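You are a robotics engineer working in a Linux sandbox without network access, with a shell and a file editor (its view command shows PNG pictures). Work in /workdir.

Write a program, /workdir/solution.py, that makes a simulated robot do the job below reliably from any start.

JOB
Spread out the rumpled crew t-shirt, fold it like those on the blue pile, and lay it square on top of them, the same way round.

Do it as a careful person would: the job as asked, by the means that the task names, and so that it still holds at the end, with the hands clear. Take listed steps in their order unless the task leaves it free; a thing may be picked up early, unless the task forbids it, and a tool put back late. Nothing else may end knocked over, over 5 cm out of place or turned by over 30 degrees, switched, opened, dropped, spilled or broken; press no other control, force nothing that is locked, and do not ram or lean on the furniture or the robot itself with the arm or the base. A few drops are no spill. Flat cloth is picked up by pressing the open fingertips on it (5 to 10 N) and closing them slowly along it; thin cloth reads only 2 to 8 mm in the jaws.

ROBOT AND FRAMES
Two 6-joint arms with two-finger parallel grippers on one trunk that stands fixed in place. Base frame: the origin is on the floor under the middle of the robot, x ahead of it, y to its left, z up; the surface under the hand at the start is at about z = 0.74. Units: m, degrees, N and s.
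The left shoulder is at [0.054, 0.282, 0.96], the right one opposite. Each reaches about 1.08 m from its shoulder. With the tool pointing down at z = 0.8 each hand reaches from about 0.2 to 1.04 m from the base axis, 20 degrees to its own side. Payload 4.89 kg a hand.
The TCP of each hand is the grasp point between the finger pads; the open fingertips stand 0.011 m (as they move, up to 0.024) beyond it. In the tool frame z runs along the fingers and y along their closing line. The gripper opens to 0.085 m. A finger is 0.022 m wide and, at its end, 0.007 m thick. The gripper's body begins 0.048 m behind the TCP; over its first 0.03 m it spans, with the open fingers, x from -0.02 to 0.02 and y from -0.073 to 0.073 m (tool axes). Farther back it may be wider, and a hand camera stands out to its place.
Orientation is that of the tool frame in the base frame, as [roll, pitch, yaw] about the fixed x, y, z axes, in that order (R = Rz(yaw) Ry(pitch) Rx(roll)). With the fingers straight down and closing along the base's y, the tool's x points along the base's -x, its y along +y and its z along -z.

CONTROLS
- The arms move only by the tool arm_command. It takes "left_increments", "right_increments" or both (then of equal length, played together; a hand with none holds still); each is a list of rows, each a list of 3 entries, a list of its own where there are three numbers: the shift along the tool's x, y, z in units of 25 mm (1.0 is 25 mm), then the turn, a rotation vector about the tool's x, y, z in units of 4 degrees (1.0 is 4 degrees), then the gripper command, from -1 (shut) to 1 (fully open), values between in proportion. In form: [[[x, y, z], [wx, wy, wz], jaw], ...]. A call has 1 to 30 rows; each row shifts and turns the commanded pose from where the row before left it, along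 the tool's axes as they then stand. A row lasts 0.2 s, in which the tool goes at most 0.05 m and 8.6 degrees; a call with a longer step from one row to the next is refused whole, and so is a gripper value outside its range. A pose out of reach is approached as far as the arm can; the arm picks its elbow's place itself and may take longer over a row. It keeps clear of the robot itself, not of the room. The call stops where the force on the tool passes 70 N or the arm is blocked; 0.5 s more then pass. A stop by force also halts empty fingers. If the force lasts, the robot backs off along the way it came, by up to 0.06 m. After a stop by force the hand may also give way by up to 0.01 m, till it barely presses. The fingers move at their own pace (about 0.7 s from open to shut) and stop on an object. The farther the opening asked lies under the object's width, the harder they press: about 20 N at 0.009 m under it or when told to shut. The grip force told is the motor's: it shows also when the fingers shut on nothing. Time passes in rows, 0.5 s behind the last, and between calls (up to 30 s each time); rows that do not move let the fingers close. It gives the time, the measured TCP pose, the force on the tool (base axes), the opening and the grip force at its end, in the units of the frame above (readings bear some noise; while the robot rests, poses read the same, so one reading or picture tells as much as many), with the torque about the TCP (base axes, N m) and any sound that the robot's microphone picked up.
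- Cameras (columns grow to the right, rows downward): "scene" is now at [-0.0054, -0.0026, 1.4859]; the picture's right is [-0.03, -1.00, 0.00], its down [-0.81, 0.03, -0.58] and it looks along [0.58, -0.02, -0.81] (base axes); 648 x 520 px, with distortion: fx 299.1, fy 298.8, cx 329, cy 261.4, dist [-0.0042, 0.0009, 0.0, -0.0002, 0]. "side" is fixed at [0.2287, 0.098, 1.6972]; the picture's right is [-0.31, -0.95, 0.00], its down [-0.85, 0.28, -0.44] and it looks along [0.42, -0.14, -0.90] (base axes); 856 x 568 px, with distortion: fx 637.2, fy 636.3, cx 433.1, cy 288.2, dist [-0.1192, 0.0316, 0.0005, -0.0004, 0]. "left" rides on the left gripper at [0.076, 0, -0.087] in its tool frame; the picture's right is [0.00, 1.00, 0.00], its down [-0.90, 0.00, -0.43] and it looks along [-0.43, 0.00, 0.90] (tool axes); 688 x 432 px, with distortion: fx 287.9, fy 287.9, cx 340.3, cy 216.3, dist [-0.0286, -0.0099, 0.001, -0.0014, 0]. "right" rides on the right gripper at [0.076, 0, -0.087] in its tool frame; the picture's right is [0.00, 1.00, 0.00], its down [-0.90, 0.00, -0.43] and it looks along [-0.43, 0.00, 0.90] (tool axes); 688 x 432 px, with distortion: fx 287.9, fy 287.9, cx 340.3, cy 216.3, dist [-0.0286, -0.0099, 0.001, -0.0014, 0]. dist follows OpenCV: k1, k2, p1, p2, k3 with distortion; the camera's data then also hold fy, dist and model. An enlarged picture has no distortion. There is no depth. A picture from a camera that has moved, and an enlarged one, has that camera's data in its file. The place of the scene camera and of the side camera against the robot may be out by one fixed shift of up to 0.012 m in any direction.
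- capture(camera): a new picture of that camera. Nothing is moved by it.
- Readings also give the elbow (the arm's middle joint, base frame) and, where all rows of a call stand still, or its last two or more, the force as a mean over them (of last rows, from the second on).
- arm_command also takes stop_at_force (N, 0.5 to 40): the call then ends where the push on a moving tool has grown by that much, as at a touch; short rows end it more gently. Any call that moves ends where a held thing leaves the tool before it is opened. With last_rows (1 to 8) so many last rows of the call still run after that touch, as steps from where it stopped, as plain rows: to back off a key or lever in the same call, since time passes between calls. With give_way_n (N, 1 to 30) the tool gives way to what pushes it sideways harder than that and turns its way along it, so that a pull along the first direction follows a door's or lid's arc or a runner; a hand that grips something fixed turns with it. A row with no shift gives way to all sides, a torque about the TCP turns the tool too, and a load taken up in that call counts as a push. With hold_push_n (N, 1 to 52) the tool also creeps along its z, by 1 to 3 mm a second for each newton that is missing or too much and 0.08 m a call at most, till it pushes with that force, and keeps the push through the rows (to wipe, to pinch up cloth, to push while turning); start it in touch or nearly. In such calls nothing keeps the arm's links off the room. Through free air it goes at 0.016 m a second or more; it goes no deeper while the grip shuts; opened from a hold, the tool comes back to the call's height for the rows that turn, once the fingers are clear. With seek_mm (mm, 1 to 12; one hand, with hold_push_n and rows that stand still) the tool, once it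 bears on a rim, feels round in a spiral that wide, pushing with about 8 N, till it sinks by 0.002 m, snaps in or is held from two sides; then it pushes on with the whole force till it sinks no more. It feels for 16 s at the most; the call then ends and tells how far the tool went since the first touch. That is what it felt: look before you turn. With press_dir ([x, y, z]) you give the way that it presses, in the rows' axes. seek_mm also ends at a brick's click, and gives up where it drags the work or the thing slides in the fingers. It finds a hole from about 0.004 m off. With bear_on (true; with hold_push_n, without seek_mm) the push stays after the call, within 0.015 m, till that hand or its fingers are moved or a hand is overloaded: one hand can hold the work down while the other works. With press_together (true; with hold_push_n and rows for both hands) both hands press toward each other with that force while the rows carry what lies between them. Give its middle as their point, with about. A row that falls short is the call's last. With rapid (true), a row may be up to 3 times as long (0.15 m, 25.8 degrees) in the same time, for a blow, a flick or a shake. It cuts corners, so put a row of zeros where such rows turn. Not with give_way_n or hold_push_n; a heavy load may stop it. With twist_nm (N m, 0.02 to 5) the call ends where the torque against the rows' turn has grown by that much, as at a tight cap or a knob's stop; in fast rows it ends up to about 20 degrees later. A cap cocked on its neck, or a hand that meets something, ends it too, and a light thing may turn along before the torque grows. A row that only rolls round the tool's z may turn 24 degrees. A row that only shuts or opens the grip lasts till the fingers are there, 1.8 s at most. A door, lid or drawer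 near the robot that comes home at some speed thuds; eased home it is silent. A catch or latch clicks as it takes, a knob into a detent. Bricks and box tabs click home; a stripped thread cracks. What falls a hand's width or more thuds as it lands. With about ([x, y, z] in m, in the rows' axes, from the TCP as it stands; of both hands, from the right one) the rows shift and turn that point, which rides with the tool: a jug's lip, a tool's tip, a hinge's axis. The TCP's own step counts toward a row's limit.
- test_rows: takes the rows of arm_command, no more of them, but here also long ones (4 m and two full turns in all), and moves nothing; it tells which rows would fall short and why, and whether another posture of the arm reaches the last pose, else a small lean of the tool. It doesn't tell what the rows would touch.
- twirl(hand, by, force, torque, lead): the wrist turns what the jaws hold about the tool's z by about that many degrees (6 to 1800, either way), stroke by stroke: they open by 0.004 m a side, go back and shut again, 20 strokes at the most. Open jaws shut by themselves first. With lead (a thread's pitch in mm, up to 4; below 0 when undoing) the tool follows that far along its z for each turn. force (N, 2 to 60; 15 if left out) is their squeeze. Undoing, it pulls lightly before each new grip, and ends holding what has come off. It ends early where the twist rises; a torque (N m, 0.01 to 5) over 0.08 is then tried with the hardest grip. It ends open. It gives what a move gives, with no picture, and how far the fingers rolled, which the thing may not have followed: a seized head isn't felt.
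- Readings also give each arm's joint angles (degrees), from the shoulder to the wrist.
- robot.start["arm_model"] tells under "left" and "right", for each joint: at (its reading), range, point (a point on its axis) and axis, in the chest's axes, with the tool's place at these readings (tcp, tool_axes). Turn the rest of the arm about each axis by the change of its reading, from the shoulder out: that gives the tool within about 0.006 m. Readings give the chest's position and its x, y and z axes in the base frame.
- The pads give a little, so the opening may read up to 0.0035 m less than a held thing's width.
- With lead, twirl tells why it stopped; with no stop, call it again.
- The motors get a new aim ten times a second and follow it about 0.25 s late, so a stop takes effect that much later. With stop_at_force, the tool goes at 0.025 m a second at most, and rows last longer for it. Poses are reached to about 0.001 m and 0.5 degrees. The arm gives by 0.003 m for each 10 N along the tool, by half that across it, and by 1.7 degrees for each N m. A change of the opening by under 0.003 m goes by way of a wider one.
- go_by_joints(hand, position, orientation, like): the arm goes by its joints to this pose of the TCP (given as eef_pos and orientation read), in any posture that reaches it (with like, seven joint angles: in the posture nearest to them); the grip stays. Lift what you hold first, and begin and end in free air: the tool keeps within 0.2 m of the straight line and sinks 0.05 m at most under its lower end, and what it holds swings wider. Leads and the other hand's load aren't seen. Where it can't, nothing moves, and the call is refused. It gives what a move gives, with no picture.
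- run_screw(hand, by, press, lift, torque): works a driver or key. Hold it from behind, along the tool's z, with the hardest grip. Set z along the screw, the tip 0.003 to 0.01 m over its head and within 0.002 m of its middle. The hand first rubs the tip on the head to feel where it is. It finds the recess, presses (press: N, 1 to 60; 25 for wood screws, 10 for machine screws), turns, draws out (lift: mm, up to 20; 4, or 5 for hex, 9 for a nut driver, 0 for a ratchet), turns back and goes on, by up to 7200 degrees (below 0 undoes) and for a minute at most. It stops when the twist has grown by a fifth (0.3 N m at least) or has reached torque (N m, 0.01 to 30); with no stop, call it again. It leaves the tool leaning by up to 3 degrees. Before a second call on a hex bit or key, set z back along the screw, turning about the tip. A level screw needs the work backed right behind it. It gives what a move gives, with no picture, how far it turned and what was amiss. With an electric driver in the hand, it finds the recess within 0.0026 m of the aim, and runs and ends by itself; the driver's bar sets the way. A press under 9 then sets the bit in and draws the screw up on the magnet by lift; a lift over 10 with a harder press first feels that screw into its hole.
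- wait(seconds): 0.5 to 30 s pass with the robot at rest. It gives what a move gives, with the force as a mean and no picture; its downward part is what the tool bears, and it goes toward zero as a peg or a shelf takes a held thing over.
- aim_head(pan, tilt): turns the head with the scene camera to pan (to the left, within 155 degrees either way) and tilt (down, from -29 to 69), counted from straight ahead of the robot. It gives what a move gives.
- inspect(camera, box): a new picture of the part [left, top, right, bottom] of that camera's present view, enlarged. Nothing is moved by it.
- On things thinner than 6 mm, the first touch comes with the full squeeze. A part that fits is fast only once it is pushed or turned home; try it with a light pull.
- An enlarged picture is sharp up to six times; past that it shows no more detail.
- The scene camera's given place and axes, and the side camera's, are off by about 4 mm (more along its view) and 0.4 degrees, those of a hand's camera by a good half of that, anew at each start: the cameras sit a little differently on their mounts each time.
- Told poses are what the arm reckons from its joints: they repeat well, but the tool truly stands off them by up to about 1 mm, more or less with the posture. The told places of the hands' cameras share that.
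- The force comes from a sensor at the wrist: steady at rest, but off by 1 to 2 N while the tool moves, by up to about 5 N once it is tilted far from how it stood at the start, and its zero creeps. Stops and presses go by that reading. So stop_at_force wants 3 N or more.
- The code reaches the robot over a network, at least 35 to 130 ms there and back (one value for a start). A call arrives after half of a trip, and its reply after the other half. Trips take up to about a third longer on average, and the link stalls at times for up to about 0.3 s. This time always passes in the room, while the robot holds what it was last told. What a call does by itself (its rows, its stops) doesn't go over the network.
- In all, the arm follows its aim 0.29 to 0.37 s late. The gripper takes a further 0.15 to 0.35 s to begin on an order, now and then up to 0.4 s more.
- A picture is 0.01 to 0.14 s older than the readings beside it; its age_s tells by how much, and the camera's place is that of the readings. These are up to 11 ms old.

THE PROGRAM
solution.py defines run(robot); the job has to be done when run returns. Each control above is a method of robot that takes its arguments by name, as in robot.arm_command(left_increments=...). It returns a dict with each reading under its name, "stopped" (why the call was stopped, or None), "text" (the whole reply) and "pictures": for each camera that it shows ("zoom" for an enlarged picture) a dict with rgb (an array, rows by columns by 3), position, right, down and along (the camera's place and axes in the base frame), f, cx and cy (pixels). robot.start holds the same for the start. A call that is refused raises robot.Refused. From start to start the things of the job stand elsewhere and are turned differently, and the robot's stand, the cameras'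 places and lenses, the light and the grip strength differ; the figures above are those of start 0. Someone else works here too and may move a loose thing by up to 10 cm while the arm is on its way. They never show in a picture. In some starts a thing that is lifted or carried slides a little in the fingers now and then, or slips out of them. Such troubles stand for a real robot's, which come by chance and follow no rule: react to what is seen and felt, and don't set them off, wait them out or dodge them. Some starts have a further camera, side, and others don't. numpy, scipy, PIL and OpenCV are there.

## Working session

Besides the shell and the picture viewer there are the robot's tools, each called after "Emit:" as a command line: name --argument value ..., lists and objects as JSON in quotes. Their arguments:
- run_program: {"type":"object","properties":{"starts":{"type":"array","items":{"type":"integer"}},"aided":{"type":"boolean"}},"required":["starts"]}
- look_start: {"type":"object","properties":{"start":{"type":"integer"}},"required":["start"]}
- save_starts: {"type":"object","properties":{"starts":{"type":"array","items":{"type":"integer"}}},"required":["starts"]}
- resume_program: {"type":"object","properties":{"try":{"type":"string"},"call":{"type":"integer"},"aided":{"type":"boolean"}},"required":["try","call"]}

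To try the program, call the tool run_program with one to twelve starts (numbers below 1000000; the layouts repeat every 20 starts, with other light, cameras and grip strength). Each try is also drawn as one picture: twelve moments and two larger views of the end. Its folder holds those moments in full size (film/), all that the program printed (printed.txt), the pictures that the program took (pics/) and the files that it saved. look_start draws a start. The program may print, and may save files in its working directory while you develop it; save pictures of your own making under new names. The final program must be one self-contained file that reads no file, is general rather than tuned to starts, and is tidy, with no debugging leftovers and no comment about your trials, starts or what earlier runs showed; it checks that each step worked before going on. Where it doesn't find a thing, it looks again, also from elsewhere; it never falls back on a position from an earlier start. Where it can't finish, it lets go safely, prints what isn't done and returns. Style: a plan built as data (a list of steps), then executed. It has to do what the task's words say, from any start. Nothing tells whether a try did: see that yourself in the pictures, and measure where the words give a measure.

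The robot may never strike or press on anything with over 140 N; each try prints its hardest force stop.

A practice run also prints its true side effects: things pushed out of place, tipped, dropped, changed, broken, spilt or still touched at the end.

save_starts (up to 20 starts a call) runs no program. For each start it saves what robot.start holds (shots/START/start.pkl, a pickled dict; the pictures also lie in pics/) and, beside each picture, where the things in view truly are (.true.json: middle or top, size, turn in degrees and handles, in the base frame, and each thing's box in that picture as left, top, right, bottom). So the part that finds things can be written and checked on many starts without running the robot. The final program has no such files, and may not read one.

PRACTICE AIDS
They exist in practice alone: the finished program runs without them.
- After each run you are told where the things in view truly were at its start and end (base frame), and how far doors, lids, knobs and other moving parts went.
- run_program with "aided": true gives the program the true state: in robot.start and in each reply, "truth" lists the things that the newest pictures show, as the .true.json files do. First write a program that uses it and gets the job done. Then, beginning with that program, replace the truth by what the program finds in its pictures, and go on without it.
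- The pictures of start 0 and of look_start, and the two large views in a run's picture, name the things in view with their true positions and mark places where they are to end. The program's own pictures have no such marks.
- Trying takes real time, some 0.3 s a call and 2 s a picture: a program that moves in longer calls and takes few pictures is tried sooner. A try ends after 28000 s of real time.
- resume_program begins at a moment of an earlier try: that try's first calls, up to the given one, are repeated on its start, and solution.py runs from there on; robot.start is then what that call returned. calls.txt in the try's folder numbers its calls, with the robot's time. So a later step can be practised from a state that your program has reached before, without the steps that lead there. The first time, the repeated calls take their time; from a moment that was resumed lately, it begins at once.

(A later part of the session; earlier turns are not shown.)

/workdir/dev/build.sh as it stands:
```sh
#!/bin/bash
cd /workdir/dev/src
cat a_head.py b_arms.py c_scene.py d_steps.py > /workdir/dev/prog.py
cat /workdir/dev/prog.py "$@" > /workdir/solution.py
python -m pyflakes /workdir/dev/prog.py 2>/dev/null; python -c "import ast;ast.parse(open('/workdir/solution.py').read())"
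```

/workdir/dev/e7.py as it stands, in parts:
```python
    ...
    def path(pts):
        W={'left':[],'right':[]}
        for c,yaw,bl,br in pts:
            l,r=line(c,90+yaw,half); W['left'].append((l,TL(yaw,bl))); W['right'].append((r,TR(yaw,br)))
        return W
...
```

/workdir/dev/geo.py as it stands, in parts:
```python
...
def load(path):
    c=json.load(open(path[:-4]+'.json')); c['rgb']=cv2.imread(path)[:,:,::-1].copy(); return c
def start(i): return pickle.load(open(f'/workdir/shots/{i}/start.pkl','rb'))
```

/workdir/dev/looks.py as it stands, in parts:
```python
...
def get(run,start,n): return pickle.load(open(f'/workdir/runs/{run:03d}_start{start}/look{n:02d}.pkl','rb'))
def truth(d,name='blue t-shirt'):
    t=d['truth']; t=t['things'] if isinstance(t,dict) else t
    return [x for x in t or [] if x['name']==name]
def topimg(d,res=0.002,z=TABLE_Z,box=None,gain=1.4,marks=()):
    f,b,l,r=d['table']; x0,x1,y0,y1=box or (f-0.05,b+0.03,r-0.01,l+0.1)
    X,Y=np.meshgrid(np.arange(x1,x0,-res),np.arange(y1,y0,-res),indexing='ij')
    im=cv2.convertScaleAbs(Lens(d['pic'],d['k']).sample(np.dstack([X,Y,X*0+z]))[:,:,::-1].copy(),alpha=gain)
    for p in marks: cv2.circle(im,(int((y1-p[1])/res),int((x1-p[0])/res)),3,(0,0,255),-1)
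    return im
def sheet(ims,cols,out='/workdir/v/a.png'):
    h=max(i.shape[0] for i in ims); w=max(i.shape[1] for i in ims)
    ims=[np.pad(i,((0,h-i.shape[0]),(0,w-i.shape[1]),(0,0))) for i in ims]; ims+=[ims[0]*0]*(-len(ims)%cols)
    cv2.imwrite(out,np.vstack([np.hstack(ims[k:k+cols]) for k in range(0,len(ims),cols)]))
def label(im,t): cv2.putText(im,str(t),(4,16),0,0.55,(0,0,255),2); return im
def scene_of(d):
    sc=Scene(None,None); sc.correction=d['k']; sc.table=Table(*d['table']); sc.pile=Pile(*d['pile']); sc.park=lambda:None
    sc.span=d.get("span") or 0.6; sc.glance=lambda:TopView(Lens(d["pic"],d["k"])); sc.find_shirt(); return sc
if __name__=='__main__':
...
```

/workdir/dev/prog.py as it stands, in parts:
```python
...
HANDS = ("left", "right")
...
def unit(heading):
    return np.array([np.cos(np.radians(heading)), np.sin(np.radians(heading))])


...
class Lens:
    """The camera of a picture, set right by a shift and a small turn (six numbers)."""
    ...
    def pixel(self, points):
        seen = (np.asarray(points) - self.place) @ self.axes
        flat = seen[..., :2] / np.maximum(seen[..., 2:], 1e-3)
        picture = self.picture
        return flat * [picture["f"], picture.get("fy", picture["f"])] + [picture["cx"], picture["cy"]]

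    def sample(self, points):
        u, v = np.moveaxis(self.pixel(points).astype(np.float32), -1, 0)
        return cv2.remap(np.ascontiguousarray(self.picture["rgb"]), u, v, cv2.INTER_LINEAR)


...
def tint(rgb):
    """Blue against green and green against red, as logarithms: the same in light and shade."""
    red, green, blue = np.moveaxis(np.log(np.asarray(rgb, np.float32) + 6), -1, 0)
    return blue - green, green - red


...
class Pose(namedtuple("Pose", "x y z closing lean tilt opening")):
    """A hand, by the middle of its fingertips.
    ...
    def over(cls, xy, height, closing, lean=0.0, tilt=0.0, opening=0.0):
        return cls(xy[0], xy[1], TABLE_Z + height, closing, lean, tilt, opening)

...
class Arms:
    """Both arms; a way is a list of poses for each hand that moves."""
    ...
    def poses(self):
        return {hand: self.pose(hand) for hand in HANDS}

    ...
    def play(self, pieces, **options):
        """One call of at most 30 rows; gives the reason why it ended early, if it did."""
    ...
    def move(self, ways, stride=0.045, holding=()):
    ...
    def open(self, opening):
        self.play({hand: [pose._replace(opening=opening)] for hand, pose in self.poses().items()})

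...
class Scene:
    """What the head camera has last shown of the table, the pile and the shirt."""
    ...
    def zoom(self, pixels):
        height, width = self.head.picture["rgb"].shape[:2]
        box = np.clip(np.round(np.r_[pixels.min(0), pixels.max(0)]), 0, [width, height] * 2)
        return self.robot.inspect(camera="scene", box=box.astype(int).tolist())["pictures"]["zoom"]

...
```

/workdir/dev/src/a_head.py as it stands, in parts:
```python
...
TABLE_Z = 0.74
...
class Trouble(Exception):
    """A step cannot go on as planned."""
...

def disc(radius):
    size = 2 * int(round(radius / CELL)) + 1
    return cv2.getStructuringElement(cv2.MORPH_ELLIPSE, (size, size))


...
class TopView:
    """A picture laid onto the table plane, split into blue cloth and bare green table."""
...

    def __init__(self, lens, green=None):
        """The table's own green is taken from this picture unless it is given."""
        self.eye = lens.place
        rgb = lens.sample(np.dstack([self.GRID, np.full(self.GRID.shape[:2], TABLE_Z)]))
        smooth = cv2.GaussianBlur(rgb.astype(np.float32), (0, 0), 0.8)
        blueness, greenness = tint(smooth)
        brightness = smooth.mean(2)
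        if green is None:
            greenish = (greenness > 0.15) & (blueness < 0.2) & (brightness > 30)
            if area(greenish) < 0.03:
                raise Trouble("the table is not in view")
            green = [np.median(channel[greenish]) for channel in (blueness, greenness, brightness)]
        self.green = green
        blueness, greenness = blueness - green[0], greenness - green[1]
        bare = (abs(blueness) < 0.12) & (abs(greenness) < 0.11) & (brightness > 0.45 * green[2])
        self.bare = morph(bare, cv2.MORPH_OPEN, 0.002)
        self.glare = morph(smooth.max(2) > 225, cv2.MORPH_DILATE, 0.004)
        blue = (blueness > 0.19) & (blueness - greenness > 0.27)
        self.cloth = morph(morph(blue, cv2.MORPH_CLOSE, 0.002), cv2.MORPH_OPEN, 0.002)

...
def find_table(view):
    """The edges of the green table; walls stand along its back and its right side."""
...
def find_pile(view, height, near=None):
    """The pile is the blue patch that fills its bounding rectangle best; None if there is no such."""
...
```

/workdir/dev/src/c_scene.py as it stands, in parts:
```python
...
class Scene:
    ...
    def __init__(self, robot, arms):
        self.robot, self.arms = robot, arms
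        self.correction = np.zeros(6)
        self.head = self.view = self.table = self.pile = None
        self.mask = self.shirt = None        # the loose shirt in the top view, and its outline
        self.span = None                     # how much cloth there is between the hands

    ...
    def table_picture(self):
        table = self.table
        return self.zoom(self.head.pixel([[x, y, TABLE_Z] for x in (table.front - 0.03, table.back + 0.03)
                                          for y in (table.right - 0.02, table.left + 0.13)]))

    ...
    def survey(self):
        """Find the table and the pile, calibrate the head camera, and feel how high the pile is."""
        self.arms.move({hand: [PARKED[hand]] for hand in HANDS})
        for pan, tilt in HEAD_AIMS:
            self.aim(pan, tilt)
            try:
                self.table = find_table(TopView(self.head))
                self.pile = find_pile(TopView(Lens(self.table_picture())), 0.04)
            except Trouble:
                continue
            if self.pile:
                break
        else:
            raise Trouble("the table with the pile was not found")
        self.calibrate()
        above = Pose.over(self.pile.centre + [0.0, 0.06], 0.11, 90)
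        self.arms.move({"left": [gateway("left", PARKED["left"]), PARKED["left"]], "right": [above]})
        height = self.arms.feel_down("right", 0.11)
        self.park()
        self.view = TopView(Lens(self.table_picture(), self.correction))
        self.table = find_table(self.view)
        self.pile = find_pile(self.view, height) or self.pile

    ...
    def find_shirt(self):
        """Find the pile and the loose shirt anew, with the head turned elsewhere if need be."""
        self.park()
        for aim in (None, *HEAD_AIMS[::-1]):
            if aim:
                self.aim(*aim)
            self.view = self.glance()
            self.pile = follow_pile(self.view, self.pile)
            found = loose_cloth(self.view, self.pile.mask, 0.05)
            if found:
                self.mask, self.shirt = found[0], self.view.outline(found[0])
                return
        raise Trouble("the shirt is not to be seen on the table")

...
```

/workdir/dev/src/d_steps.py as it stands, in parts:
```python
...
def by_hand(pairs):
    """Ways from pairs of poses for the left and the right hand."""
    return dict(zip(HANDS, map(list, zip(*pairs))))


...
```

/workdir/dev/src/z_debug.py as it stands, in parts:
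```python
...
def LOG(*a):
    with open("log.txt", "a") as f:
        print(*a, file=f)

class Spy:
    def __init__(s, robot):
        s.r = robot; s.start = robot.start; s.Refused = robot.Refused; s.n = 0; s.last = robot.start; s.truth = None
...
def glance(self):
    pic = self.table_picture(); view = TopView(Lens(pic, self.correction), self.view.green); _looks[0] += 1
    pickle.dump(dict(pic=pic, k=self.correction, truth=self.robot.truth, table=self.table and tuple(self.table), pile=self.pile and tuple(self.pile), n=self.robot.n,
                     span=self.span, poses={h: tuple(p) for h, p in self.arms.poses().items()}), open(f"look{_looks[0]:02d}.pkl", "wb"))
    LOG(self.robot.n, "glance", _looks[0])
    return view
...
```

Emit:
save_starts --starts '[100,101,102,103,104,105,106,107,108,109,110,111,112,113,114,115,116,117,118,119]'

```text
shots/100: start.pkl, pics/000_scene.true.json, pics/000_right.true.json, pics/000_left.true.json, pics/000_side.true.json
shots/101: start.pkl, pics/000_scene.true.json, pics/000_right.true.json, pics/000_left.true.json, pics/000_side.true.json
shots/102: start.pkl, pics/000_scene.true.json, pics/000_right.true.json, pics/000_left.true.json, pics/000_side.true.json
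shots/103: start.pkl, pics/000_scene.true.json, pics/000_right.true.json, pics/000_left.true.json, pics/000_side.true.json
shots/104: start.pkl, pics/000_scene.true.json, pics/000_right.true.json, pics/000_left.true.json, pics/000_side.true.json
shots/105: start.pkl, pics/000_scene.true.json, pics/000_right.true.json, pics/000_left.true.json, pics/000_side.true.json
shots/106: start.pkl, pics/000_scene.true.json, pics/000_right.true.json, pics/000_left.true.json, pics/000_side.true.json
shots/107: start.pkl, pics/000_scene.true.json, pics/000_right.true.json, pics/000_left.true.json, pics/000_side.true.json
shots/108: start.pkl, pics/000_scene.true.json, pics/000_right.true.json, pics/000_left.true.json, pics/000_side.true.json
shots/109: start.pkl, pics/000_scene.true.json, pics/000_right.true.json, pics/000_left.true.json, pics/000_side.true.json
shots/110: start.pkl, pics/000_scene.true.json, pics/000_right.true.json, pics/000_left.true.json, pics/000_side.true.json
shots/111: start.pkl, pics/000_scene.true.json, pics/000_right.true.json, pics/000_left.true.json, pics/000_side.true.json
shots/112: start.pkl, pics/000_scene.true.json, pics/000_right.true.json, pics/000_left.true.json, pics/000_side.true.json
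shots/113: start.pkl, pics/000_scene.true.json, pics/000_right.true.json, pics/000_left.true.json, pics/000_side.true.json
shots/114: start.pkl, pics/000_scene.true.json, pics/000_right.true.json, pics/000_left.true.json, pics/000_side.true.json
shots/115: start.pkl, pics/000_scene.true.json, pics/000_right.true.json, pics/000_left.true.json, pics/000_side.true.json
shots/116: start.pkl, pics/000_scene.true.json, pics/000_right.true.json, pics/000_left.true.json, pics/000_side.true.json
shots/117: start.pkl, pics/000_scene.true.json, pics/000_right.true.json, pics/000_left.true.json, pics/000_side.true.json
shots/118: start.pkl, pics/000_scene.true.json, pics/000_right.true.json, pics/000_left.true.json, pics/000_side.true.json
shots/119: start.pkl, pics/000_scene.true.json, pics/000_right.true.json, pics/000_left.true.json, pics/000_side.true.json
```

Emit:
save_starts --starts '[120,121,122,123,124,125,126,127,128,129,130,131,132,133,134,135,136,137,138,139]'

```text
shots/120: start.pkl, pics/000_scene.true.json, pics/000_right.true.json, pics/000_left.true.json, pics/000_side.true.json
shots/121: start.pkl, pics/000_scene.true.json, pics/000_right.true.json, pics/000_left.true.json, pics/000_side.true.json
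shots/122: start.pkl, pics/000_scene.true.json, pics/000_right.true.json, pics/000_left.true.json, pics/000_side.true.json
shots/123: start.pkl, pics/000_scene.true.json, pics/000_right.true.json, pics/000_left.true.json, pics/000_side.true.json
shots/124: start.pkl, pics/000_scene.true.json, pics/000_right.true.json, pics/000_left.true.json, pics/000_side.true.json
shots/125: start.pkl, pics/000_scene.true.json, pics/000_right.true.json, pics/000_left.true.json, pics/000_side.true.json
shots/126: start.pkl, pics/000_scene.true.json, pics/000_right.true.json, pics/000_left.true.json, pics/000_side.true.json
shots/127: start.pkl, pics/000_scene.true.json, pics/000_right.true.json, pics/000_left.true.json, pics/000_side.true.json
shots/128: start.pkl, pics/000_scene.true.json, pics/000_right.true.json, pics/000_left.true.json, pics/000_side.true.json
shots/129: start.pkl, pics/000_scene.true.json, pics/000_right.true.json, pics/000_left.true.json, pics/000_side.true.json
shots/130: start.pkl, pics/000_scene.true.json, pics/000_right.true.json, pics/000_left.true.json, pics/000_side.true.json
shots/131: start.pkl, pics/000_scene.true.json, pics/000_right.true.json, pics/000_left.true.json, pics/000_side.true.json
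shots/132: start.pkl, pics/000_scene.true.json, pics/000_right.true.json, pics/000_left.true.json, pics/000_side.true.json
shots/133: start.pkl, pics/000_scene.true.json, pics/000_right.true.json, pics/000_left.true.json, pics/000_side.true.json
shots/134: start.pkl, pics/000_scene.true.json, pics/000_right.true.json, pics/000_left.true.json, pics/000_side.true.json
shots/135: start.pkl, pics/000_scene.true.json, pics/000_right.true.json, pics/000_left.true.json, pics/000_side.true.json
shots/136: start.pkl, pics/000_scene.true.json, pics/000_right.true.json, pics/000_left.true.json, pics/000_side.true.json
shots/137: start.pkl, pics/000_scene.true.json, pics/000_right.true.json, pics/000_left.true.json, pics/000_side.true.json
shots/138: start.pkl, pics/000_scene.true.json, pics/000_right.true.json, pics/000_left.true.json, pics/000_side.true.json
shots/139: start.pkl, pics/000_scene.true.json, pics/000_right.true.json, pics/000_left.true.json, pics/000_side.true.json
```

Emit:
save_starts --starts '[140,141,142,143,144,145,146,147,148,149,150,151,152,153,154,155,156,157,158,159]'

```text
shots/140: start.pkl, pics/000_scene.true.json, pics/000_right.true.json, pics/000_left.true.json, pics/000_side.true.json
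shots/141: start.pkl, pics/000_scene.true.json, pics/000_right.true.json, pics/000_left.true.json, pics/000_side.true.json
shots/142: start.pkl, pics/000_scene.true.json, pics/000_right.true.json, pics/000_left.true.json, pics/000_side.true.json
shots/143: start.pkl, pics/000_scene.true.json, pics/000_right.true.json, pics/000_left.true.json, pics/000_side.true.json
shots/144: start.pkl, pics/000_scene.true.json, pics/000_right.true.json, pics/000_left.true.json, pics/000_side.true.json
shots/145: start.pkl, pics/000_scene.true.json, pics/000_right.true.json, pics/000_left.true.json, pics/000_side.true.json
shots/146: start.pkl, pics/000_scene.true.json, pics/000_right.true.json, pics/000_left.true.json, pics/000_side.true.json
shots/147: start.pkl, pics/000_scene.true.json, pics/000_right.true.json, pics/000_left.true.json, pics/000_side.true.json
shots/148: start.pkl, pics/000_scene.true.json, pics/000_right.true.json, pics/000_left.true.json, pics/000_side.true.json
shots/149: start.pkl, pics/000_scene.true.json, pics/000_right.true.json, pics/000_left.true.json, pics/000_side.true.json
shots/150: start.pkl, pics/000_scene.true.json, pics/000_right.true.json, pics/000_left.true.json, pics/000_side.true.json
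shots/151: start.pkl, pics/000_scene.true.json, pics/000_right.true.json, pics/000_left.true.json, pics/000_side.true.json
shots/152: start.pkl, pics/000_scene.true.json, pics/000_right.true.json, pics/000_left.true.json, pics/000_side.true.json
shots/153: start.pkl, pics/000_scene.true.json, pics/000_right.true.json, pics/000_left.true.json, pics/000_side.true.json
shots/154: start.pkl, pics/000_scene.true.json, pics/000_right.true.json, pics/000_left.true.json, pics/000_side.true.json
shots/155: start.pkl, pics/000_scene.true.json, pics/000_right.true.json, pics/000_left.true.json, pics/000_side.true.json
shots/156: start.pkl, pics/000_scene.true.json, pics/000_right.true.json, pics/000_left.true.json, pics/000_side.true.json
shots/157: start.pkl, pics/000_scene.true.json, pics/000_right.true.json, pics/000_left.true.json, pics/000_side.true.json
shots/158: start.pkl, pics/000_scene.true.json, pics/000_right.true.json, pics/000_left.true.json, pics/000_side.true.json
shots/159: start.pkl, pics/000_scene.true.json, pics/000_right.true.json, pics/000_left.true.json, pics/000_side.true.json
```

```bash
cd /workdir/dev; cat > /tmp/tints.py <<'E'
import sys; sys.path.insert(0,'/workdir/dev')
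from looks import *
import os,json
rows=[]
for s in sorted(map(int,os.listdir('/workdir/shots'))):
    st=pickle.load(open(f'/workdir/shots/{s}/start.pkl','rb')); p=st['pictures']['scene']
    t=json.load(open(f'/workdir/shots/{s}/pics/000_scene.true.json')); t=t['things'] if isinstance(t,dict) else t
    c=np.array([x['centre'] for x in t if x['name']=='folded blue t-shirt'][0]); sh=np.array([x['centre'] for x in t if x['name']=='blue t-shirt'][0])
    sm=cv2.GaussianBlur(p['rgb'].astype(np.float32),(0,0),1.0); b,g=tint(sm); br=sm.mean(2)
    ok=(br>30)&(sm.max(2)<240)
    nb,ng=np.median(b[ok]),np.median(g[ok])
    L=Lens(p)
    def at(x0,x1,y0,y1,z=0.74):
        X,Y=np.meshgrid(np.linspace(x0,x1,20),np.linspace(y0,y1,20)); r=cv2.GaussianBlur(L.sample(np.dstack([X,Y,X*0+z])).astype(np.float32),(0,0),1.5); bb,gg=tint(r)
        return np.median(bb),np.median(gg),np.median(r.mean(2))
    tb=at(c[0]+0.25,c[0]+0.4,c[1]-0.1,c[1]+0.2); pl=at(c[0]-0.1,c[0]+0.1,c[1]-0.1,c[1]+0.1,0.78)
    rows.append([s,nb,ng,*tb,*pl,tb[0]-nb,tb[1]-ng,pl[0]-tb[0],pl[1]-tb[1]])
R=np.array(rows)
print('s nb ng | table b g br | pile b g br | table-neutral | pile-table')
print(len(R)); print(R.min(0)); print(np.percentile(R,10,axis=0)); print(np.median(R,0)); print(np.percentile(R,90,axis=0)); print(R.max(0))
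for k in (4,10,11): print(R[np.argsort(R[:,k])[:4]])
E
python /tmp/tints.py
```

```text
s nb ng | table b g br | pile b g br | table-neutral | pile-table
92
[ 0.    -0.122 -0.084 -0.11   0.112 36.134  0.258  0.125 45.737 -0.014  0.072  0.354  0.   ]
[ 9.1   -0.078 -0.036 -0.076  0.159 81.395  0.303  0.203 54.175 -0.006  0.198  0.368  0.026]
[113.5    -0.03    0.004  -0.025   0.206  92.883   0.351   0.243  60.569   0.002   0.203   0.379   0.035]
[149.9     0.016   0.062   0.018   0.261 114.958   0.399   0.299  76.105   0.011   0.208   0.384   0.043]
[159.      0.068   0.091   0.064   0.291 131.759   0.444   0.336  83.316   0.019   0.212   0.39    0.149]
[[103.     -0.038   0.04   -0.019   0.112  36.134   0.335   0.261  58.36    0.019   0.072   0.354   0.149]
 [ 43.     -0.122  -0.084  -0.11    0.125  79.944   0.258   0.125  54.742   0.012   0.209   0.368   0.   ]
 [128.     -0.111  -0.064  -0.099   0.126  73.381   0.276   0.166  52.098   0.012   0.19    0.375   0.04 ]
 [143.     -0.052  -0.003  -0.036   0.133  64.945   0.317   0.214  60.954   0.015   0.136   0.354   0.081]]
[[103.     -0.038   0.04   -0.019   0.112  36.134   0.335   0.261  58.36    0.019   0.072   0.354   0.149]
 [143.     -0.052  -0.003  -0.036   0.133  64.945   0.317   0.214  60.954   0.015   0.136   0.354   0.081]
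 [108.     -0.086  -0.024  -0.071   0.141  65.411   0.303   0.212  60.573   0.016   0.166   0.374   0.07 ]
 [  7.     -0.055  -0.018  -0.048   0.162  76.801   0.32    0.203  62.058   0.007   0.18    0.368   0.041]]
[[143.     -0.052  -0.003  -0.036   0.133  64.945   0.317   0.214  60.954   0.015   0.136   0.354   0.081]
 [103.     -0.038   0.04   -0.019   0.112  36.134   0.335   0.261  58.36    0.019   0.072   0.354   0.149]
 [122.     -0.051  -0.037  -0.048   0.161  99.979   0.313   0.188  61.044   0.003   0.198   0.361   0.026]
 [  3.      0.002   0.035   0.016   0.243  94.97    0.377   0.255  64.151   0.014   0.208   0.361   0.013]]
```

```bash
cd /workdir/dev; python - <<'E'
import re
p='src/a_head.py'; s=open(p).read()
old=s[s.index('    def __init__(self, lens, green=None):'):s.index('        bare = (abs(blueness) < 0.12)')]
new='''    def __init__(self, lens, green):
        self.eye = lens.place
        rgb = lens.sample(np.dstack([self.GRID, np.full(self.GRID.shape[:2], TABLE_Z)]))
        smooth = cv2.GaussianBlur(rgb.astype(np.float32), (0, 0), 0.8)
        blueness, greenness = tint(smooth)
        blueness, greenness, brightness = blueness - green[0], greenness - green[1], smooth.mean(2)
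'''
s=s.replace(old,new)
s=s.replace('''def disc(radius):''','''def table_green(picture):
    """Tint and brightness of the table: a pale green beside the grey that fills most of a wide picture."""
    smooth = cv2.GaussianBlur(picture["rgb"].astype(np.float32), (0, 0), 1.0)
    (blueness, greenness), brightness = tint(smooth), smooth.mean(2)
    lit = brightness > 30
    green = lit & (abs(blueness - np.median(blueness[lit])) < 0.1) & (abs(greenness - np.median(greenness[lit]) - 0.2) < 0.08)
    if green.mean() < 0.005:
        raise Trouble("the table is not in view")
    return [np.median(channel[green]) for channel in (blueness, greenness, brightness)]


def disc(radius):''')
open(p,'w').write(s)
p='src/c_scene.py'; s=open(p).read()
s=s.replace("self.head = self.view = self.table = self.pile = None","self.head = self.green = self.view = self.table = self.pile = None")
s=s.replace("self.correction), self.view.green)","self.correction), self.green)")
s=s.replace('''                self.table = find_table(TopView(self.head))
                self.pile = find_pile(TopView(Lens(self.table_picture())), 0.04)''','''                self.green = table_green(self.head.picture)
                self.table = find_table(TopView(self.head, self.green))
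                self.pile = find_pile(self.glance(), 0.04)''')
s=s.replace("self.view = TopView(Lens(self.table_picture(), self.correction))\n","self.view = self.glance()\n")
open(p,'w').write(s)
p='src/z_debug.py'; s=open(p).read()
s=s.replace("self.view.green)","self.green)").replace("dict(pic=pic, k=self.correction,","dict(pic=pic, green=self.green, k=self.correction,")
open(p,'w').write(s)
p='looks.py'; s=open(p).read()
s=s.replace('sc.glance=lambda:TopView(Lens(d["pic"],d["k"]))','sc.green=d.get("green") or old_green(d); sc.glance=lambda:TopView(Lens(d["pic"],d["k"]),sc.green)')
s=s.replace("def scene_of(d):",'''def old_green(d):
    sm=cv2.GaussianBlur(Lens(d["pic"],d["k"]).sample(np.dstack([TopView.GRID,np.full(TopView.GRID.shape[:2],TABLE_Z)])).astype(np.float32),(0,0),0.8)
    b,g=tint(sm); br=sm.mean(2); m=(g>0.15)&(b<0.2)&(br>30); return [np.median(c[m]) for c in (b,g,br)]
def scene_of(d):''')
open(p,'w').write(s)
E
./build.sh z_debug.py; ls ../runs/019_start20/pics | head -20; python - <<'E'
import sys; sys.path.insert(0,'/workdir/dev')
from looks import *
import os,json
from PIL import Image
for s in (20,21,22,23,25,27,29,33,34,63):
    f=sorted(glob.glob(f'/workdir/runs/019_start{s}/pics/*scene*.png'))[0]
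    print(s,os.path.basename(f),np.round(table_green({'rgb':np.array(Image.open(f).convert('RGB'))}),3),np.round(old_green(get(19,s,1)),3),np.round(old_green(get(19,s,4)),3))
bad=0
for s in sorted(map(int,os.listdir('/workdir/shots'))):
    st=pickle.load(open(f'/workdir/shots/{s}/start.pkl','rb')); p=st['pictures']['scene']
    g=table_green(p); v=TopView(Lens(p),g)
    try: t=np.round(find_table(v),3)
    except Trouble as e: t=e
    if s%20 in (3,0,8): print(s,np.round(g,3),t)
E
```

```text
000_left.json
000_left.png
000_right.json
000_right.png
000_scene.json
000_scene.png
000_side.json
000_side.png
003_scene.json
003_scene.png
004_zoom.json
004_zoom.png
006_zoom.json
006_zoom.png
007_zoom.json
007_zoom.png
009_zoom.json
009_zoom.png
010_zoom.json
010_zoom.png
20 000_scene.png [-0.03   0.172 94.238] [-0.033  0.178 99.154] [-0.032  0.178 95.421]
21 000_scene.png [ 0.027  0.266 85.887] [ 0.025  0.27  94.1  ] [ 0.025  0.272 90.72 ]
22 000_scene.png [-0.015  0.205 91.435] [-0.019  0.209 95.382] [-0.018  0.21  92.042]
23 000_scene.png [ -0.019   0.226 102.499] [ -0.022   0.229 113.221] [ -0.023   0.23  106.955]
25 000_scene.png [-0.035  0.163 75.344] [-0.036  0.169 84.006] [-0.036  0.171 81.059]
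27 000_scene.png [-0.088  0.144 83.961] [ -0.09    0.158 110.959] [ -0.092   0.158 107.469]
29 000_scene.png [ -0.013   0.213 106.919] [ -0.014   0.217 114.533] [ -0.014   0.218 110.019]
33 000_scene.png [ -0.046   0.184 118.062] [ -0.048   0.193 121.919] [ -0.049   0.197 116.052]
34 000_scene.png [ -0.069   0.164 108.673] [ -0.072   0.172 116.069] [ -0.072   0.174 112.563]
63 000_scene.png [-0.047  0.157 89.475] [ -0.051   0.163 113.355] [ -0.05    0.163 109.255]
0 [  0.002   0.2   117.106] [ 0.302  1.003  0.384 -0.606]
3 [ 0.021  0.229 96.679] [ 0.509  1.21   0.387 -0.6  ]
8 [-0.038  0.188 94.653] [ 0.408  1.107  0.39  -0.594]
20 [-0.03   0.172 94.238] [ 0.316  1.014  0.397 -0.588]
23 [ -0.019   0.226 102.499] [ 0.503  1.197  0.394 -0.582]
43 [-0.102  0.117 82.454] [ 0.491  1.178  0.377 -0.588]
63 [-0.047  0.157 89.475] [ 0.501  1.204  0.374 -0.62 ]
100 [-0.001  0.191 99.078] [ 0.293  0.973  0.382 -0.608]
103 [-0.023  0.234 85.652] [ 0.51   1.212  0.29  -0.711]
108 [-0.068  0.167 98.318] [ 0.404  1.069  0.409 -0.582]
120 [-0.01   0.251 99.422] [ 0.291  0.986  0.38  -0.602]
123 [ -0.005   0.187 121.671] [ 0.497  1.202  0.406 -0.582]
128 [-0.093  0.13  87.332] [ 0.407  1.108  0.393 -0.594]
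140 [ -0.018   0.171 112.83 ] [ 0.296  0.985  0.383 -0.594]
143 [-0.035  0.191 98.343] [ 0.499  1.157  0.394 -0.592]
148 [ -0.023   0.173 105.977] [ 0.394  1.081  0.387 -0.586]
```

```bash
cd /workdir/dev; python - <<'E'
import sys; sys.path.insert(0,'/workdir/dev')
from looks import *
import os,json
from PIL import Image
for s in (20,21,22,23,25,27,29,33,34,63):
    g=table_green({'rgb':np.array(Image.open(f'/workdir/runs/019_start{s}/pics/003_scene.png').convert('RGB'))})
    d=get(19,s,1); L=Lens(d['pic'],d['k'])
    a,b=TopView(L,g),TopView(L,old_green(d))
    print(s,np.round(g,3),np.array(find_table(a))-find_table(b),find_pile(a,0.04).centre-find_pile(b,0.04).centre)
import collections
C=collections.defaultdict(list)
for s in sorted(map(int,os.listdir('/workdir/shots'))):
    t=json.load(open(f'/workdir/shots/{s}/pics/000_scene.true.json')); t=t['things'] if isinstance(t,dict) else t
    x=[x for x in t if x['name']=='folded blue t-shirt'][0]
    C[tuple(np.round(x['centre'][:2],2))].append(s)
for k,v in C.items(): print(k,v)
E
```

```text
20 [-0.03   0.172 96.664] [-0.001  0.001  0.     0.   ] [0. 0.]
21 [ 0.028  0.266 92.833] [-0.  0.  0.  0.] [ 0. -0.]
22 [-0.015  0.206 93.821] [-0.  0.  0.  0.] [ 0. -0.]
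23 [ -0.019   0.226 104.964] [-0.  0.  0.  0.] [0. 0.]
25 [-0.033  0.162 81.758] [-0.001  0.     0.     0.   ] [0. 0.]
27 [-0.088  0.145 86.487] [-0.     0.001  0.     0.   ] [0. 0.]
29 [ -0.013   0.212 110.355] [-0.  0.  0.  0.] [-0.001  0.   ]
33 [ -0.046   0.188 119.295] [-0.  0.  0.  0.] [-0.  0.]
34 [ -0.069   0.163 114.256] [-0.     0.001  0.001  0.   ] [0. 0.]
63 [-0.048  0.157 88.938] [-0.     0.     0.001  0.   ] [-0.001  0.   ]
(np.float64(0.53), np.float64(-0.42)) [0, 1, 4, 5, 6, 9, 10, 11, 14, 16, 17, 19, 20, 21, 25, 29, 30, 34, 100, 101, 104, 105, 106, 109, 110, 111, 114, 116, 117, 119, 120, 121, 124, 125, 126, 129, 130, 131, 134, 136, 137, 139, 140, 141, 144, 145, 146, 149, 150, 151, 154, 156, 157, 159]
(np.float64(0.58), np.float64(-0.47)) [2, 12, 22, 102, 112, 122, 132, 142, 152]
(np.float64(0.73), np.float64(-0.42)) [3, 23, 43, 63, 103, 123, 143]
(np.float64(0.63), np.float64(-0.42)) [7, 8, 27, 107, 108, 127, 128, 147, 148]
(np.float64(0.53), np.float64(-0.47)) [13, 18, 33, 113, 118, 133, 138, 153, 158]
(np.float64(0.58), np.float64(-0.42)) [15, 115, 135, 155]
```

```bash
cd /workdir/dev; python - <<'E'
from looks import *
d=get(19,20,16); print(d['poses'], d['pile'][:5], d['table'], d['k'], d['n'])
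E
cat > src/x1.py <<'E'

def _run(robot):
    arms = Arms(robot); scene = Scene(robot, arms)
    arms.aim = {"left": Pose(0, 0, 0, 90, 0, 0, 0.0), "right": Pose(0, 0, 0, 270, 0, 0, 0.0)}
    held = arms.poses(); LOG(held)
    scene.head = Lens(robot.capture(camera="scene")["pictures"]["scene"])
    span = np.linalg.norm(held["left"].xy - held["right"].xy); start = (held["left"].xy + held["right"].xy) / 2
    def both(place, height, yaw, tilts=(0, 0), k=1.0, toe=0, roll=0):
        arm = k * span / 2 * unit(180 + yaw); place = np.array(place)
        return [Pose.over(place + arm, height, 90 + yaw + toe, held["left"].lean + roll, tilts[0]),
                Pose.over(place - arm, height, 270 + yaw - toe, held["right"].lean + roll, tilts[1])]
    yaw = held["left"].closing - 90
    P = (0.62, -0.05)
    arms.move(by_hand([both(start + (0, -0.04), 0.10, yaw, (-15, 3)), both(start + (-0.02, -0.14), 0.26, yaw, (-12, 3)),
                       both((0.62, -0.1), 0.40, -15, (-5, 0)), both(P, 0.42, -50, (15, -10)), both(P, 0.42, -90, (20, -10))]), 0.03, HANDS)
    count = [0]
    def see(name):
        arms.play({h: [p] * 3 for h, p in arms.poses().items()})
        pic = scene.zoom(scene.head.pixel([[P[0], P[1] + s * 0.22, z] for s in (-1, 1) for z in (0.75, 1.2)]))
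        count[0] += 1; cv2.imwrite(f"h{count[0]:02d}.png", cv2.putText(np.ascontiguousarray(pic["rgb"][:, :, ::-1]), name, (5, 30), 0, 1, (0, 0, 255), 2))
        t = robot.truth; t = t["things"] if isinstance(t, dict) else t
        t = [x for x in t if x["name"] == "blue t-shirt"][0]
        o = np.array(t["own_corners"]) - [*P, TABLE_Z + 0.42]
        print(f"{name:14s} sep {o[0,1]-o[1,1]:.3f} tips", o[0], o[1], "neck", np.array(t["neck"]) - [*P, TABLE_Z + 0.42], "w", arms.readings["left_grip_width"], arms.readings["right_grip_width"])
    see("base")
    for name, kw in [("tilt55", dict(tilts=(55, -30))), ("base", {}), ("k1.06", dict(k=1.06)), ("base", {}), ("roll+15", dict(roll=15)), ("base", {}),
                     ("toe+20", dict(toe=20, k=0.97)), ("toe-20", dict(toe=-20, k=0.97)), ("base", {}), ("k.88", dict(k=0.88)), ("base", {}), ("tilt-20", dict(tilts=(-15, 20))), ("base", {})]:
        kw.setdefault("tilts", (20, -10))
        try:
            arms.move(by_hand([both(P, 0.42, -90, **kw)]), 0.03, HANDS)
        except Trouble as e:
            print(name, e)
        see(name)
E
./build.sh z_debug.py x1.py
```

```text
{'left': (np.float64(0.5686196420357581), np.float64(0.07337544481802494), np.float64(0.7502972875728107), np.float64(89.27277465734028), np.float64(20.073566795582675), np.float64(-15.642426591305197), 0.0), 'right': (np.float64(0.7905179764372449), np.float64(0.07081780511595924), np.float64(0.752787423292122), np.float64(269.24646550361683), np.float64(-25.034262175226036), np.float64(2.8999153564204305), 0.0)} (array([ 0.532, -0.418]), -0.6177601033028282, np.float64(0.36921880476267094), np.float64(0.280789456652846), np.float64(0.03950017515465176)) (np.float64(0.30193293104908164), np.float64(0.9964981105674103), np.float64(0.38758310230860865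), np.float64(-0.5939999999999999)) [-0.011 -0.003 -0.003 -0.003  0.001 -0.   ] 81
```

Emit:
resume_program --try "019_start20" --call 81 --aided true

```text
start 20: the program ran to its end; ended at 199 s after 43 calls; force stops 0; side effects: crew tee is still touched; picture: runs/023_start20/film.png
truly, at the start (base frame, m): blue t-shirt middle [0.482, 0.02, 0.754], its own corners (two of the hem, then the upper outer ends) [[0.736, -0.156, 0.746], [0.694, 0.237, 0.741], [0.343, 0.274, 0.746], [0.363, -0.187, 0.745]], the middle of its top edge [0.363, 0.033, 0.776], 44% lying open; folded blue t-shirt middle [0.532, -0.419, 0.769], turned -89.0 degrees; folded blue t-shirt middle [0.549, -0.414, 0.749], turned -91.0 degrees
truly, at the end (base frame, m): blue t-shirt middle [0.625, -0.049, 1.008], its own corners (two of the hem, then the upper outer ends) [[0.614, 0.08, 0.835], [0.603, -0.156, 0.856], [0.617, -0.077, 0.923], [0.629, -0.02, 0.896]], the middle of its top edge [0.651, -0.053, 0.822], 8% lying open
base           sep 0.186 tips [-0.013  0.096 -0.326] [-0.021 -0.09  -0.304] neck [ 0.027 -0.006 -0.34 ] w 0.0073 0.0067
tilt55         sep 0.190 tips [ 0.     0.102 -0.321] [-0.01  -0.088 -0.301] neck [ 0.038 -0.001 -0.331] w 0.0067 0.0067
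base           sep 0.200 tips [-0.016  0.104 -0.324] [-0.022 -0.096 -0.301] neck [ 0.026 -0.007 -0.337] w 0.0065 0.0067
k1.06          sep 0.208 tips [-0.016  0.108 -0.323] [-0.021 -0.1   -0.3  ] neck [ 0.023 -0.007 -0.335] w 0.0065 0.0067
base           sep 0.208 tips [-0.014  0.11  -0.325] [-0.021 -0.098 -0.301] neck [ 0.027 -0.008 -0.337] w 0.0065 0.0067
roll+15        sep 0.182 tips [-0.02   0.103 -0.322] [-0.013 -0.079 -0.3  ] neck [ 0.016 -0.011 -0.334] w 0.0065 0.0067
base           sep 0.218 tips [-0.015  0.117 -0.324] [-0.024 -0.101 -0.301] neck [ 0.028 -0.006 -0.337] w 0.0065 0.0067
toe+20         sep 0.211 tips [-0.022  0.115 -0.324] [-0.027 -0.096 -0.3  ] neck [ 0.026 -0.006 -0.336] w 0.0065 0.0067
toe-20         sep 0.220 tips [-0.003  0.114 -0.325] [-0.019 -0.106 -0.302] neck [ 0.025 -0.006 -0.339] w 0.0065 0.0067
base           sep 0.221 tips [-0.014  0.117 -0.325] [-0.024 -0.104 -0.302] neck [ 0.028 -0.006 -0.337] w 0.0065 0.0067
k.88           sep 0.215 tips [-0.012  0.116 -0.324] [-0.022 -0.099 -0.302] neck [ 0.029 -0.006 -0.34 ] w 0.0065 0.0067
base           sep 0.218 tips [-0.014  0.115 -0.325] [-0.023 -0.103 -0.301] neck [ 0.028 -0.007 -0.337] w 0.0065 0.0067
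tilt-20        sep 0.235 tips [-0.027  0.125 -0.321] [-0.039 -0.11  -0.298] neck [ 0.014 -0.012 -0.339] w 0.0059 0.0065
base           sep 0.236 tips [-0.006  0.13  -0.325] [-0.017 -0.106 -0.304] neck [ 0.031 -0.003 -0.338] w 0.0051 0.0065
```

```bash
cd /workdir/dev; python - <<'E'
from looks import *
ims=[cv2.resize(cv2.convertScaleAbs(cv2.imread(f),alpha=1.5),None,fx=0.55,fy=0.55) for f in sorted(glob.glob('/workdir/runs/023_start20/h*.png'))]
print(ims[0].shape); sheet([ims[k] for k in (0,1,3,5,7,8,10,13)],4)
E
head -12 ../runs/023_start20/log.txt | cut -c1-200; tail -2 ../runs/023_start20/log.txt | cut -c1-200
```

```text
(286, 356, 3)
{'left': Pose(x=np.float64(0.5688196420357582), y=np.float64(0.07337544481802494), z=np.float64(0.7501972875728107), closing=np.float64(89.27277465734028), lean=np.float64(20.073566795582675), tilt=np
2 [159.7|1049] n=29 L [0.612 0.066 1.177] F=[-0.5 -1.2 -1.5] w=7.3 R [ 0.616 -0.152  1.175] F=[ 1.7 -1.1 -0.4] w=6.7 
3 [161.0|1066] n=3 L [0.612 0.066 1.177] F=[-0.7 -1.  -1.6] w=7.3 R [ 0.616 -0.152  1.175] F=[ 1.2 -1.2 -0.3] w=6.7 
5 [162.7|1094] n=5 L [0.602 0.069 1.172] F=[-1.3 -0.5 -0.6] w=6.7 R [ 0.61  -0.152  1.179] F=[ 1.6 -1.5  0.2] w=6.7 
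6 [164.0|1105] n=3 L [0.603 0.069 1.173] F=[-1.7 -0.3 -0.1] w=6.7 R [ 0.61  -0.152  1.178] F=[ 1.8 -1.3 -0.1] w=6.7 
8 [165.8|1125] n=5 L [0.612 0.069 1.18 ] F=[-0.8 -1.1 -0.8] w=6.5 R [ 0.617 -0.151  1.181] F=[ 0.6 -1.2 -0.5] w=6.7 
9 [167.1|1136] n=3 L [0.612 0.068 1.18 ] F=[-0.9 -1.2 -1.5] w=6.5 R [ 0.617 -0.151  1.181] F=[ 1.  -1.6 -0.5] w=6.7 
11 [168.1|1145] n=1 L [0.613 0.074 1.181] F=[-0.8 -3.7 -1.6] w=6.5 R [ 0.616 -0.158  1.18 ] F=[ 0.8  0.9 -0.7] w=6.7 
12 [169.4|1156] n=3 L [0.613 0.074 1.181] F=[-0.9 -3.5 -1.2] w=6.5 R [ 0.616 -0.158  1.18 ] F=[ 0.9  1.2 -0.4] w=6.7 
14 [170.3|1165] n=1 L [0.613 0.07  1.179] F=[-0.4 -1.1 -1. ] w=6.5 R [ 0.616 -0.151  1.181] F=[ 0.6 -1.5 -0.3] w=6.7 
15 [171.6|1177] n=3 L [0.613 0.069 1.179] F=[-0.7 -1.2 -1.1] w=6.5 R [ 0.616 -0.151  1.181] F=[ 0.7 -1.   0. ] w=6.7 
17 [172.9|1191] n=2 L [0.614 0.074 1.178] F=[-1.1 -2.1 -1.6] w=6.5 R [ 0.617 -0.157  1.183] F=[ 0.9  0.4 -0.5] w=6.7 
41 [197.7|1439] n=5 L [0.613 0.069 1.18 ] F=[-0.9 -1.5 -1.2] w=5.1 R [ 0.617 -0.151  1.179] F=[ 1.  -0.8  0.1] w=6.5 
42 [199.0|1452] n=3 L [0.613 0.069 1.18 ] F=[-0.5 -1.3 -1.3] w=5.1 R [ 0.617 -0.151  1.179] F=[ 1.  -0.6 -0.1] w=6.5 
```

View /workdir/v/a.png

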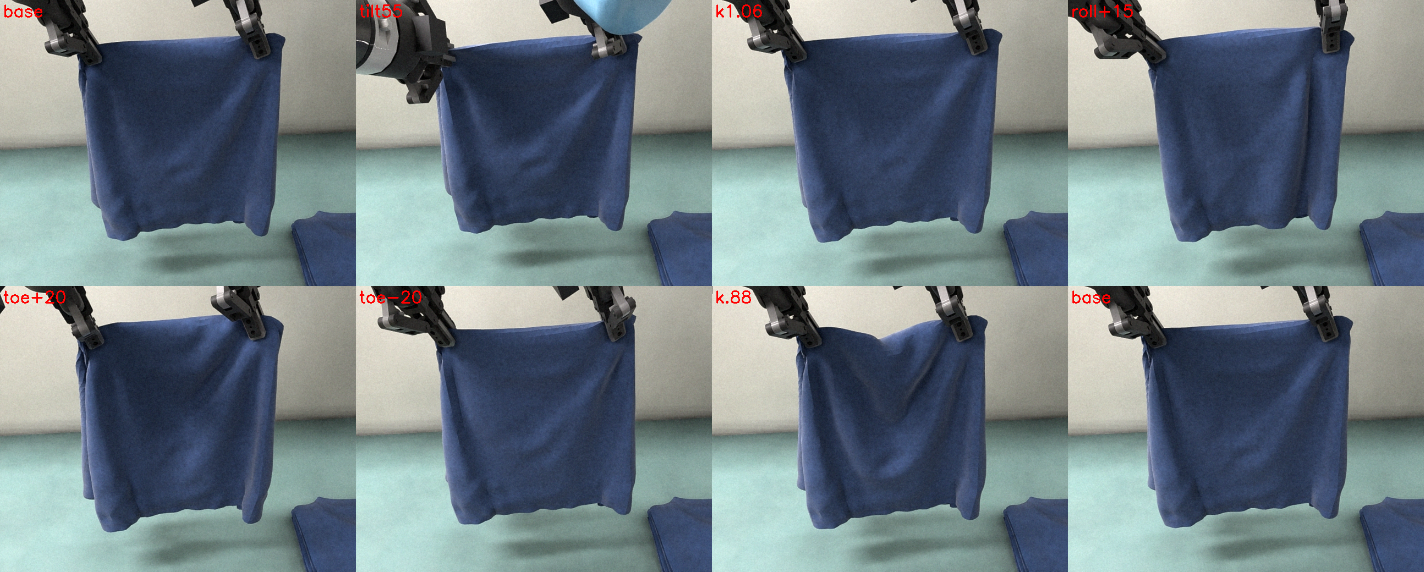

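```bash
cd /workdir/dev; python - <<'E'
from looks import *
ims=[]
for s in (20,22,29,27):
    for n in (8,11,14):
        d=get(19,s,n); f=d['table'][0]; l=d['table'][2]
        t=truth(d)[0]
        ims.append(label(topimg(d,0.0017,0.75,(f,f+0.56,l-0.68,l+0.1),1.7,marks=t['own_corners']+[t['neck']]),f'{s}:{n}'))
sheet(ims,3)
E
```

```text
(no output)
```

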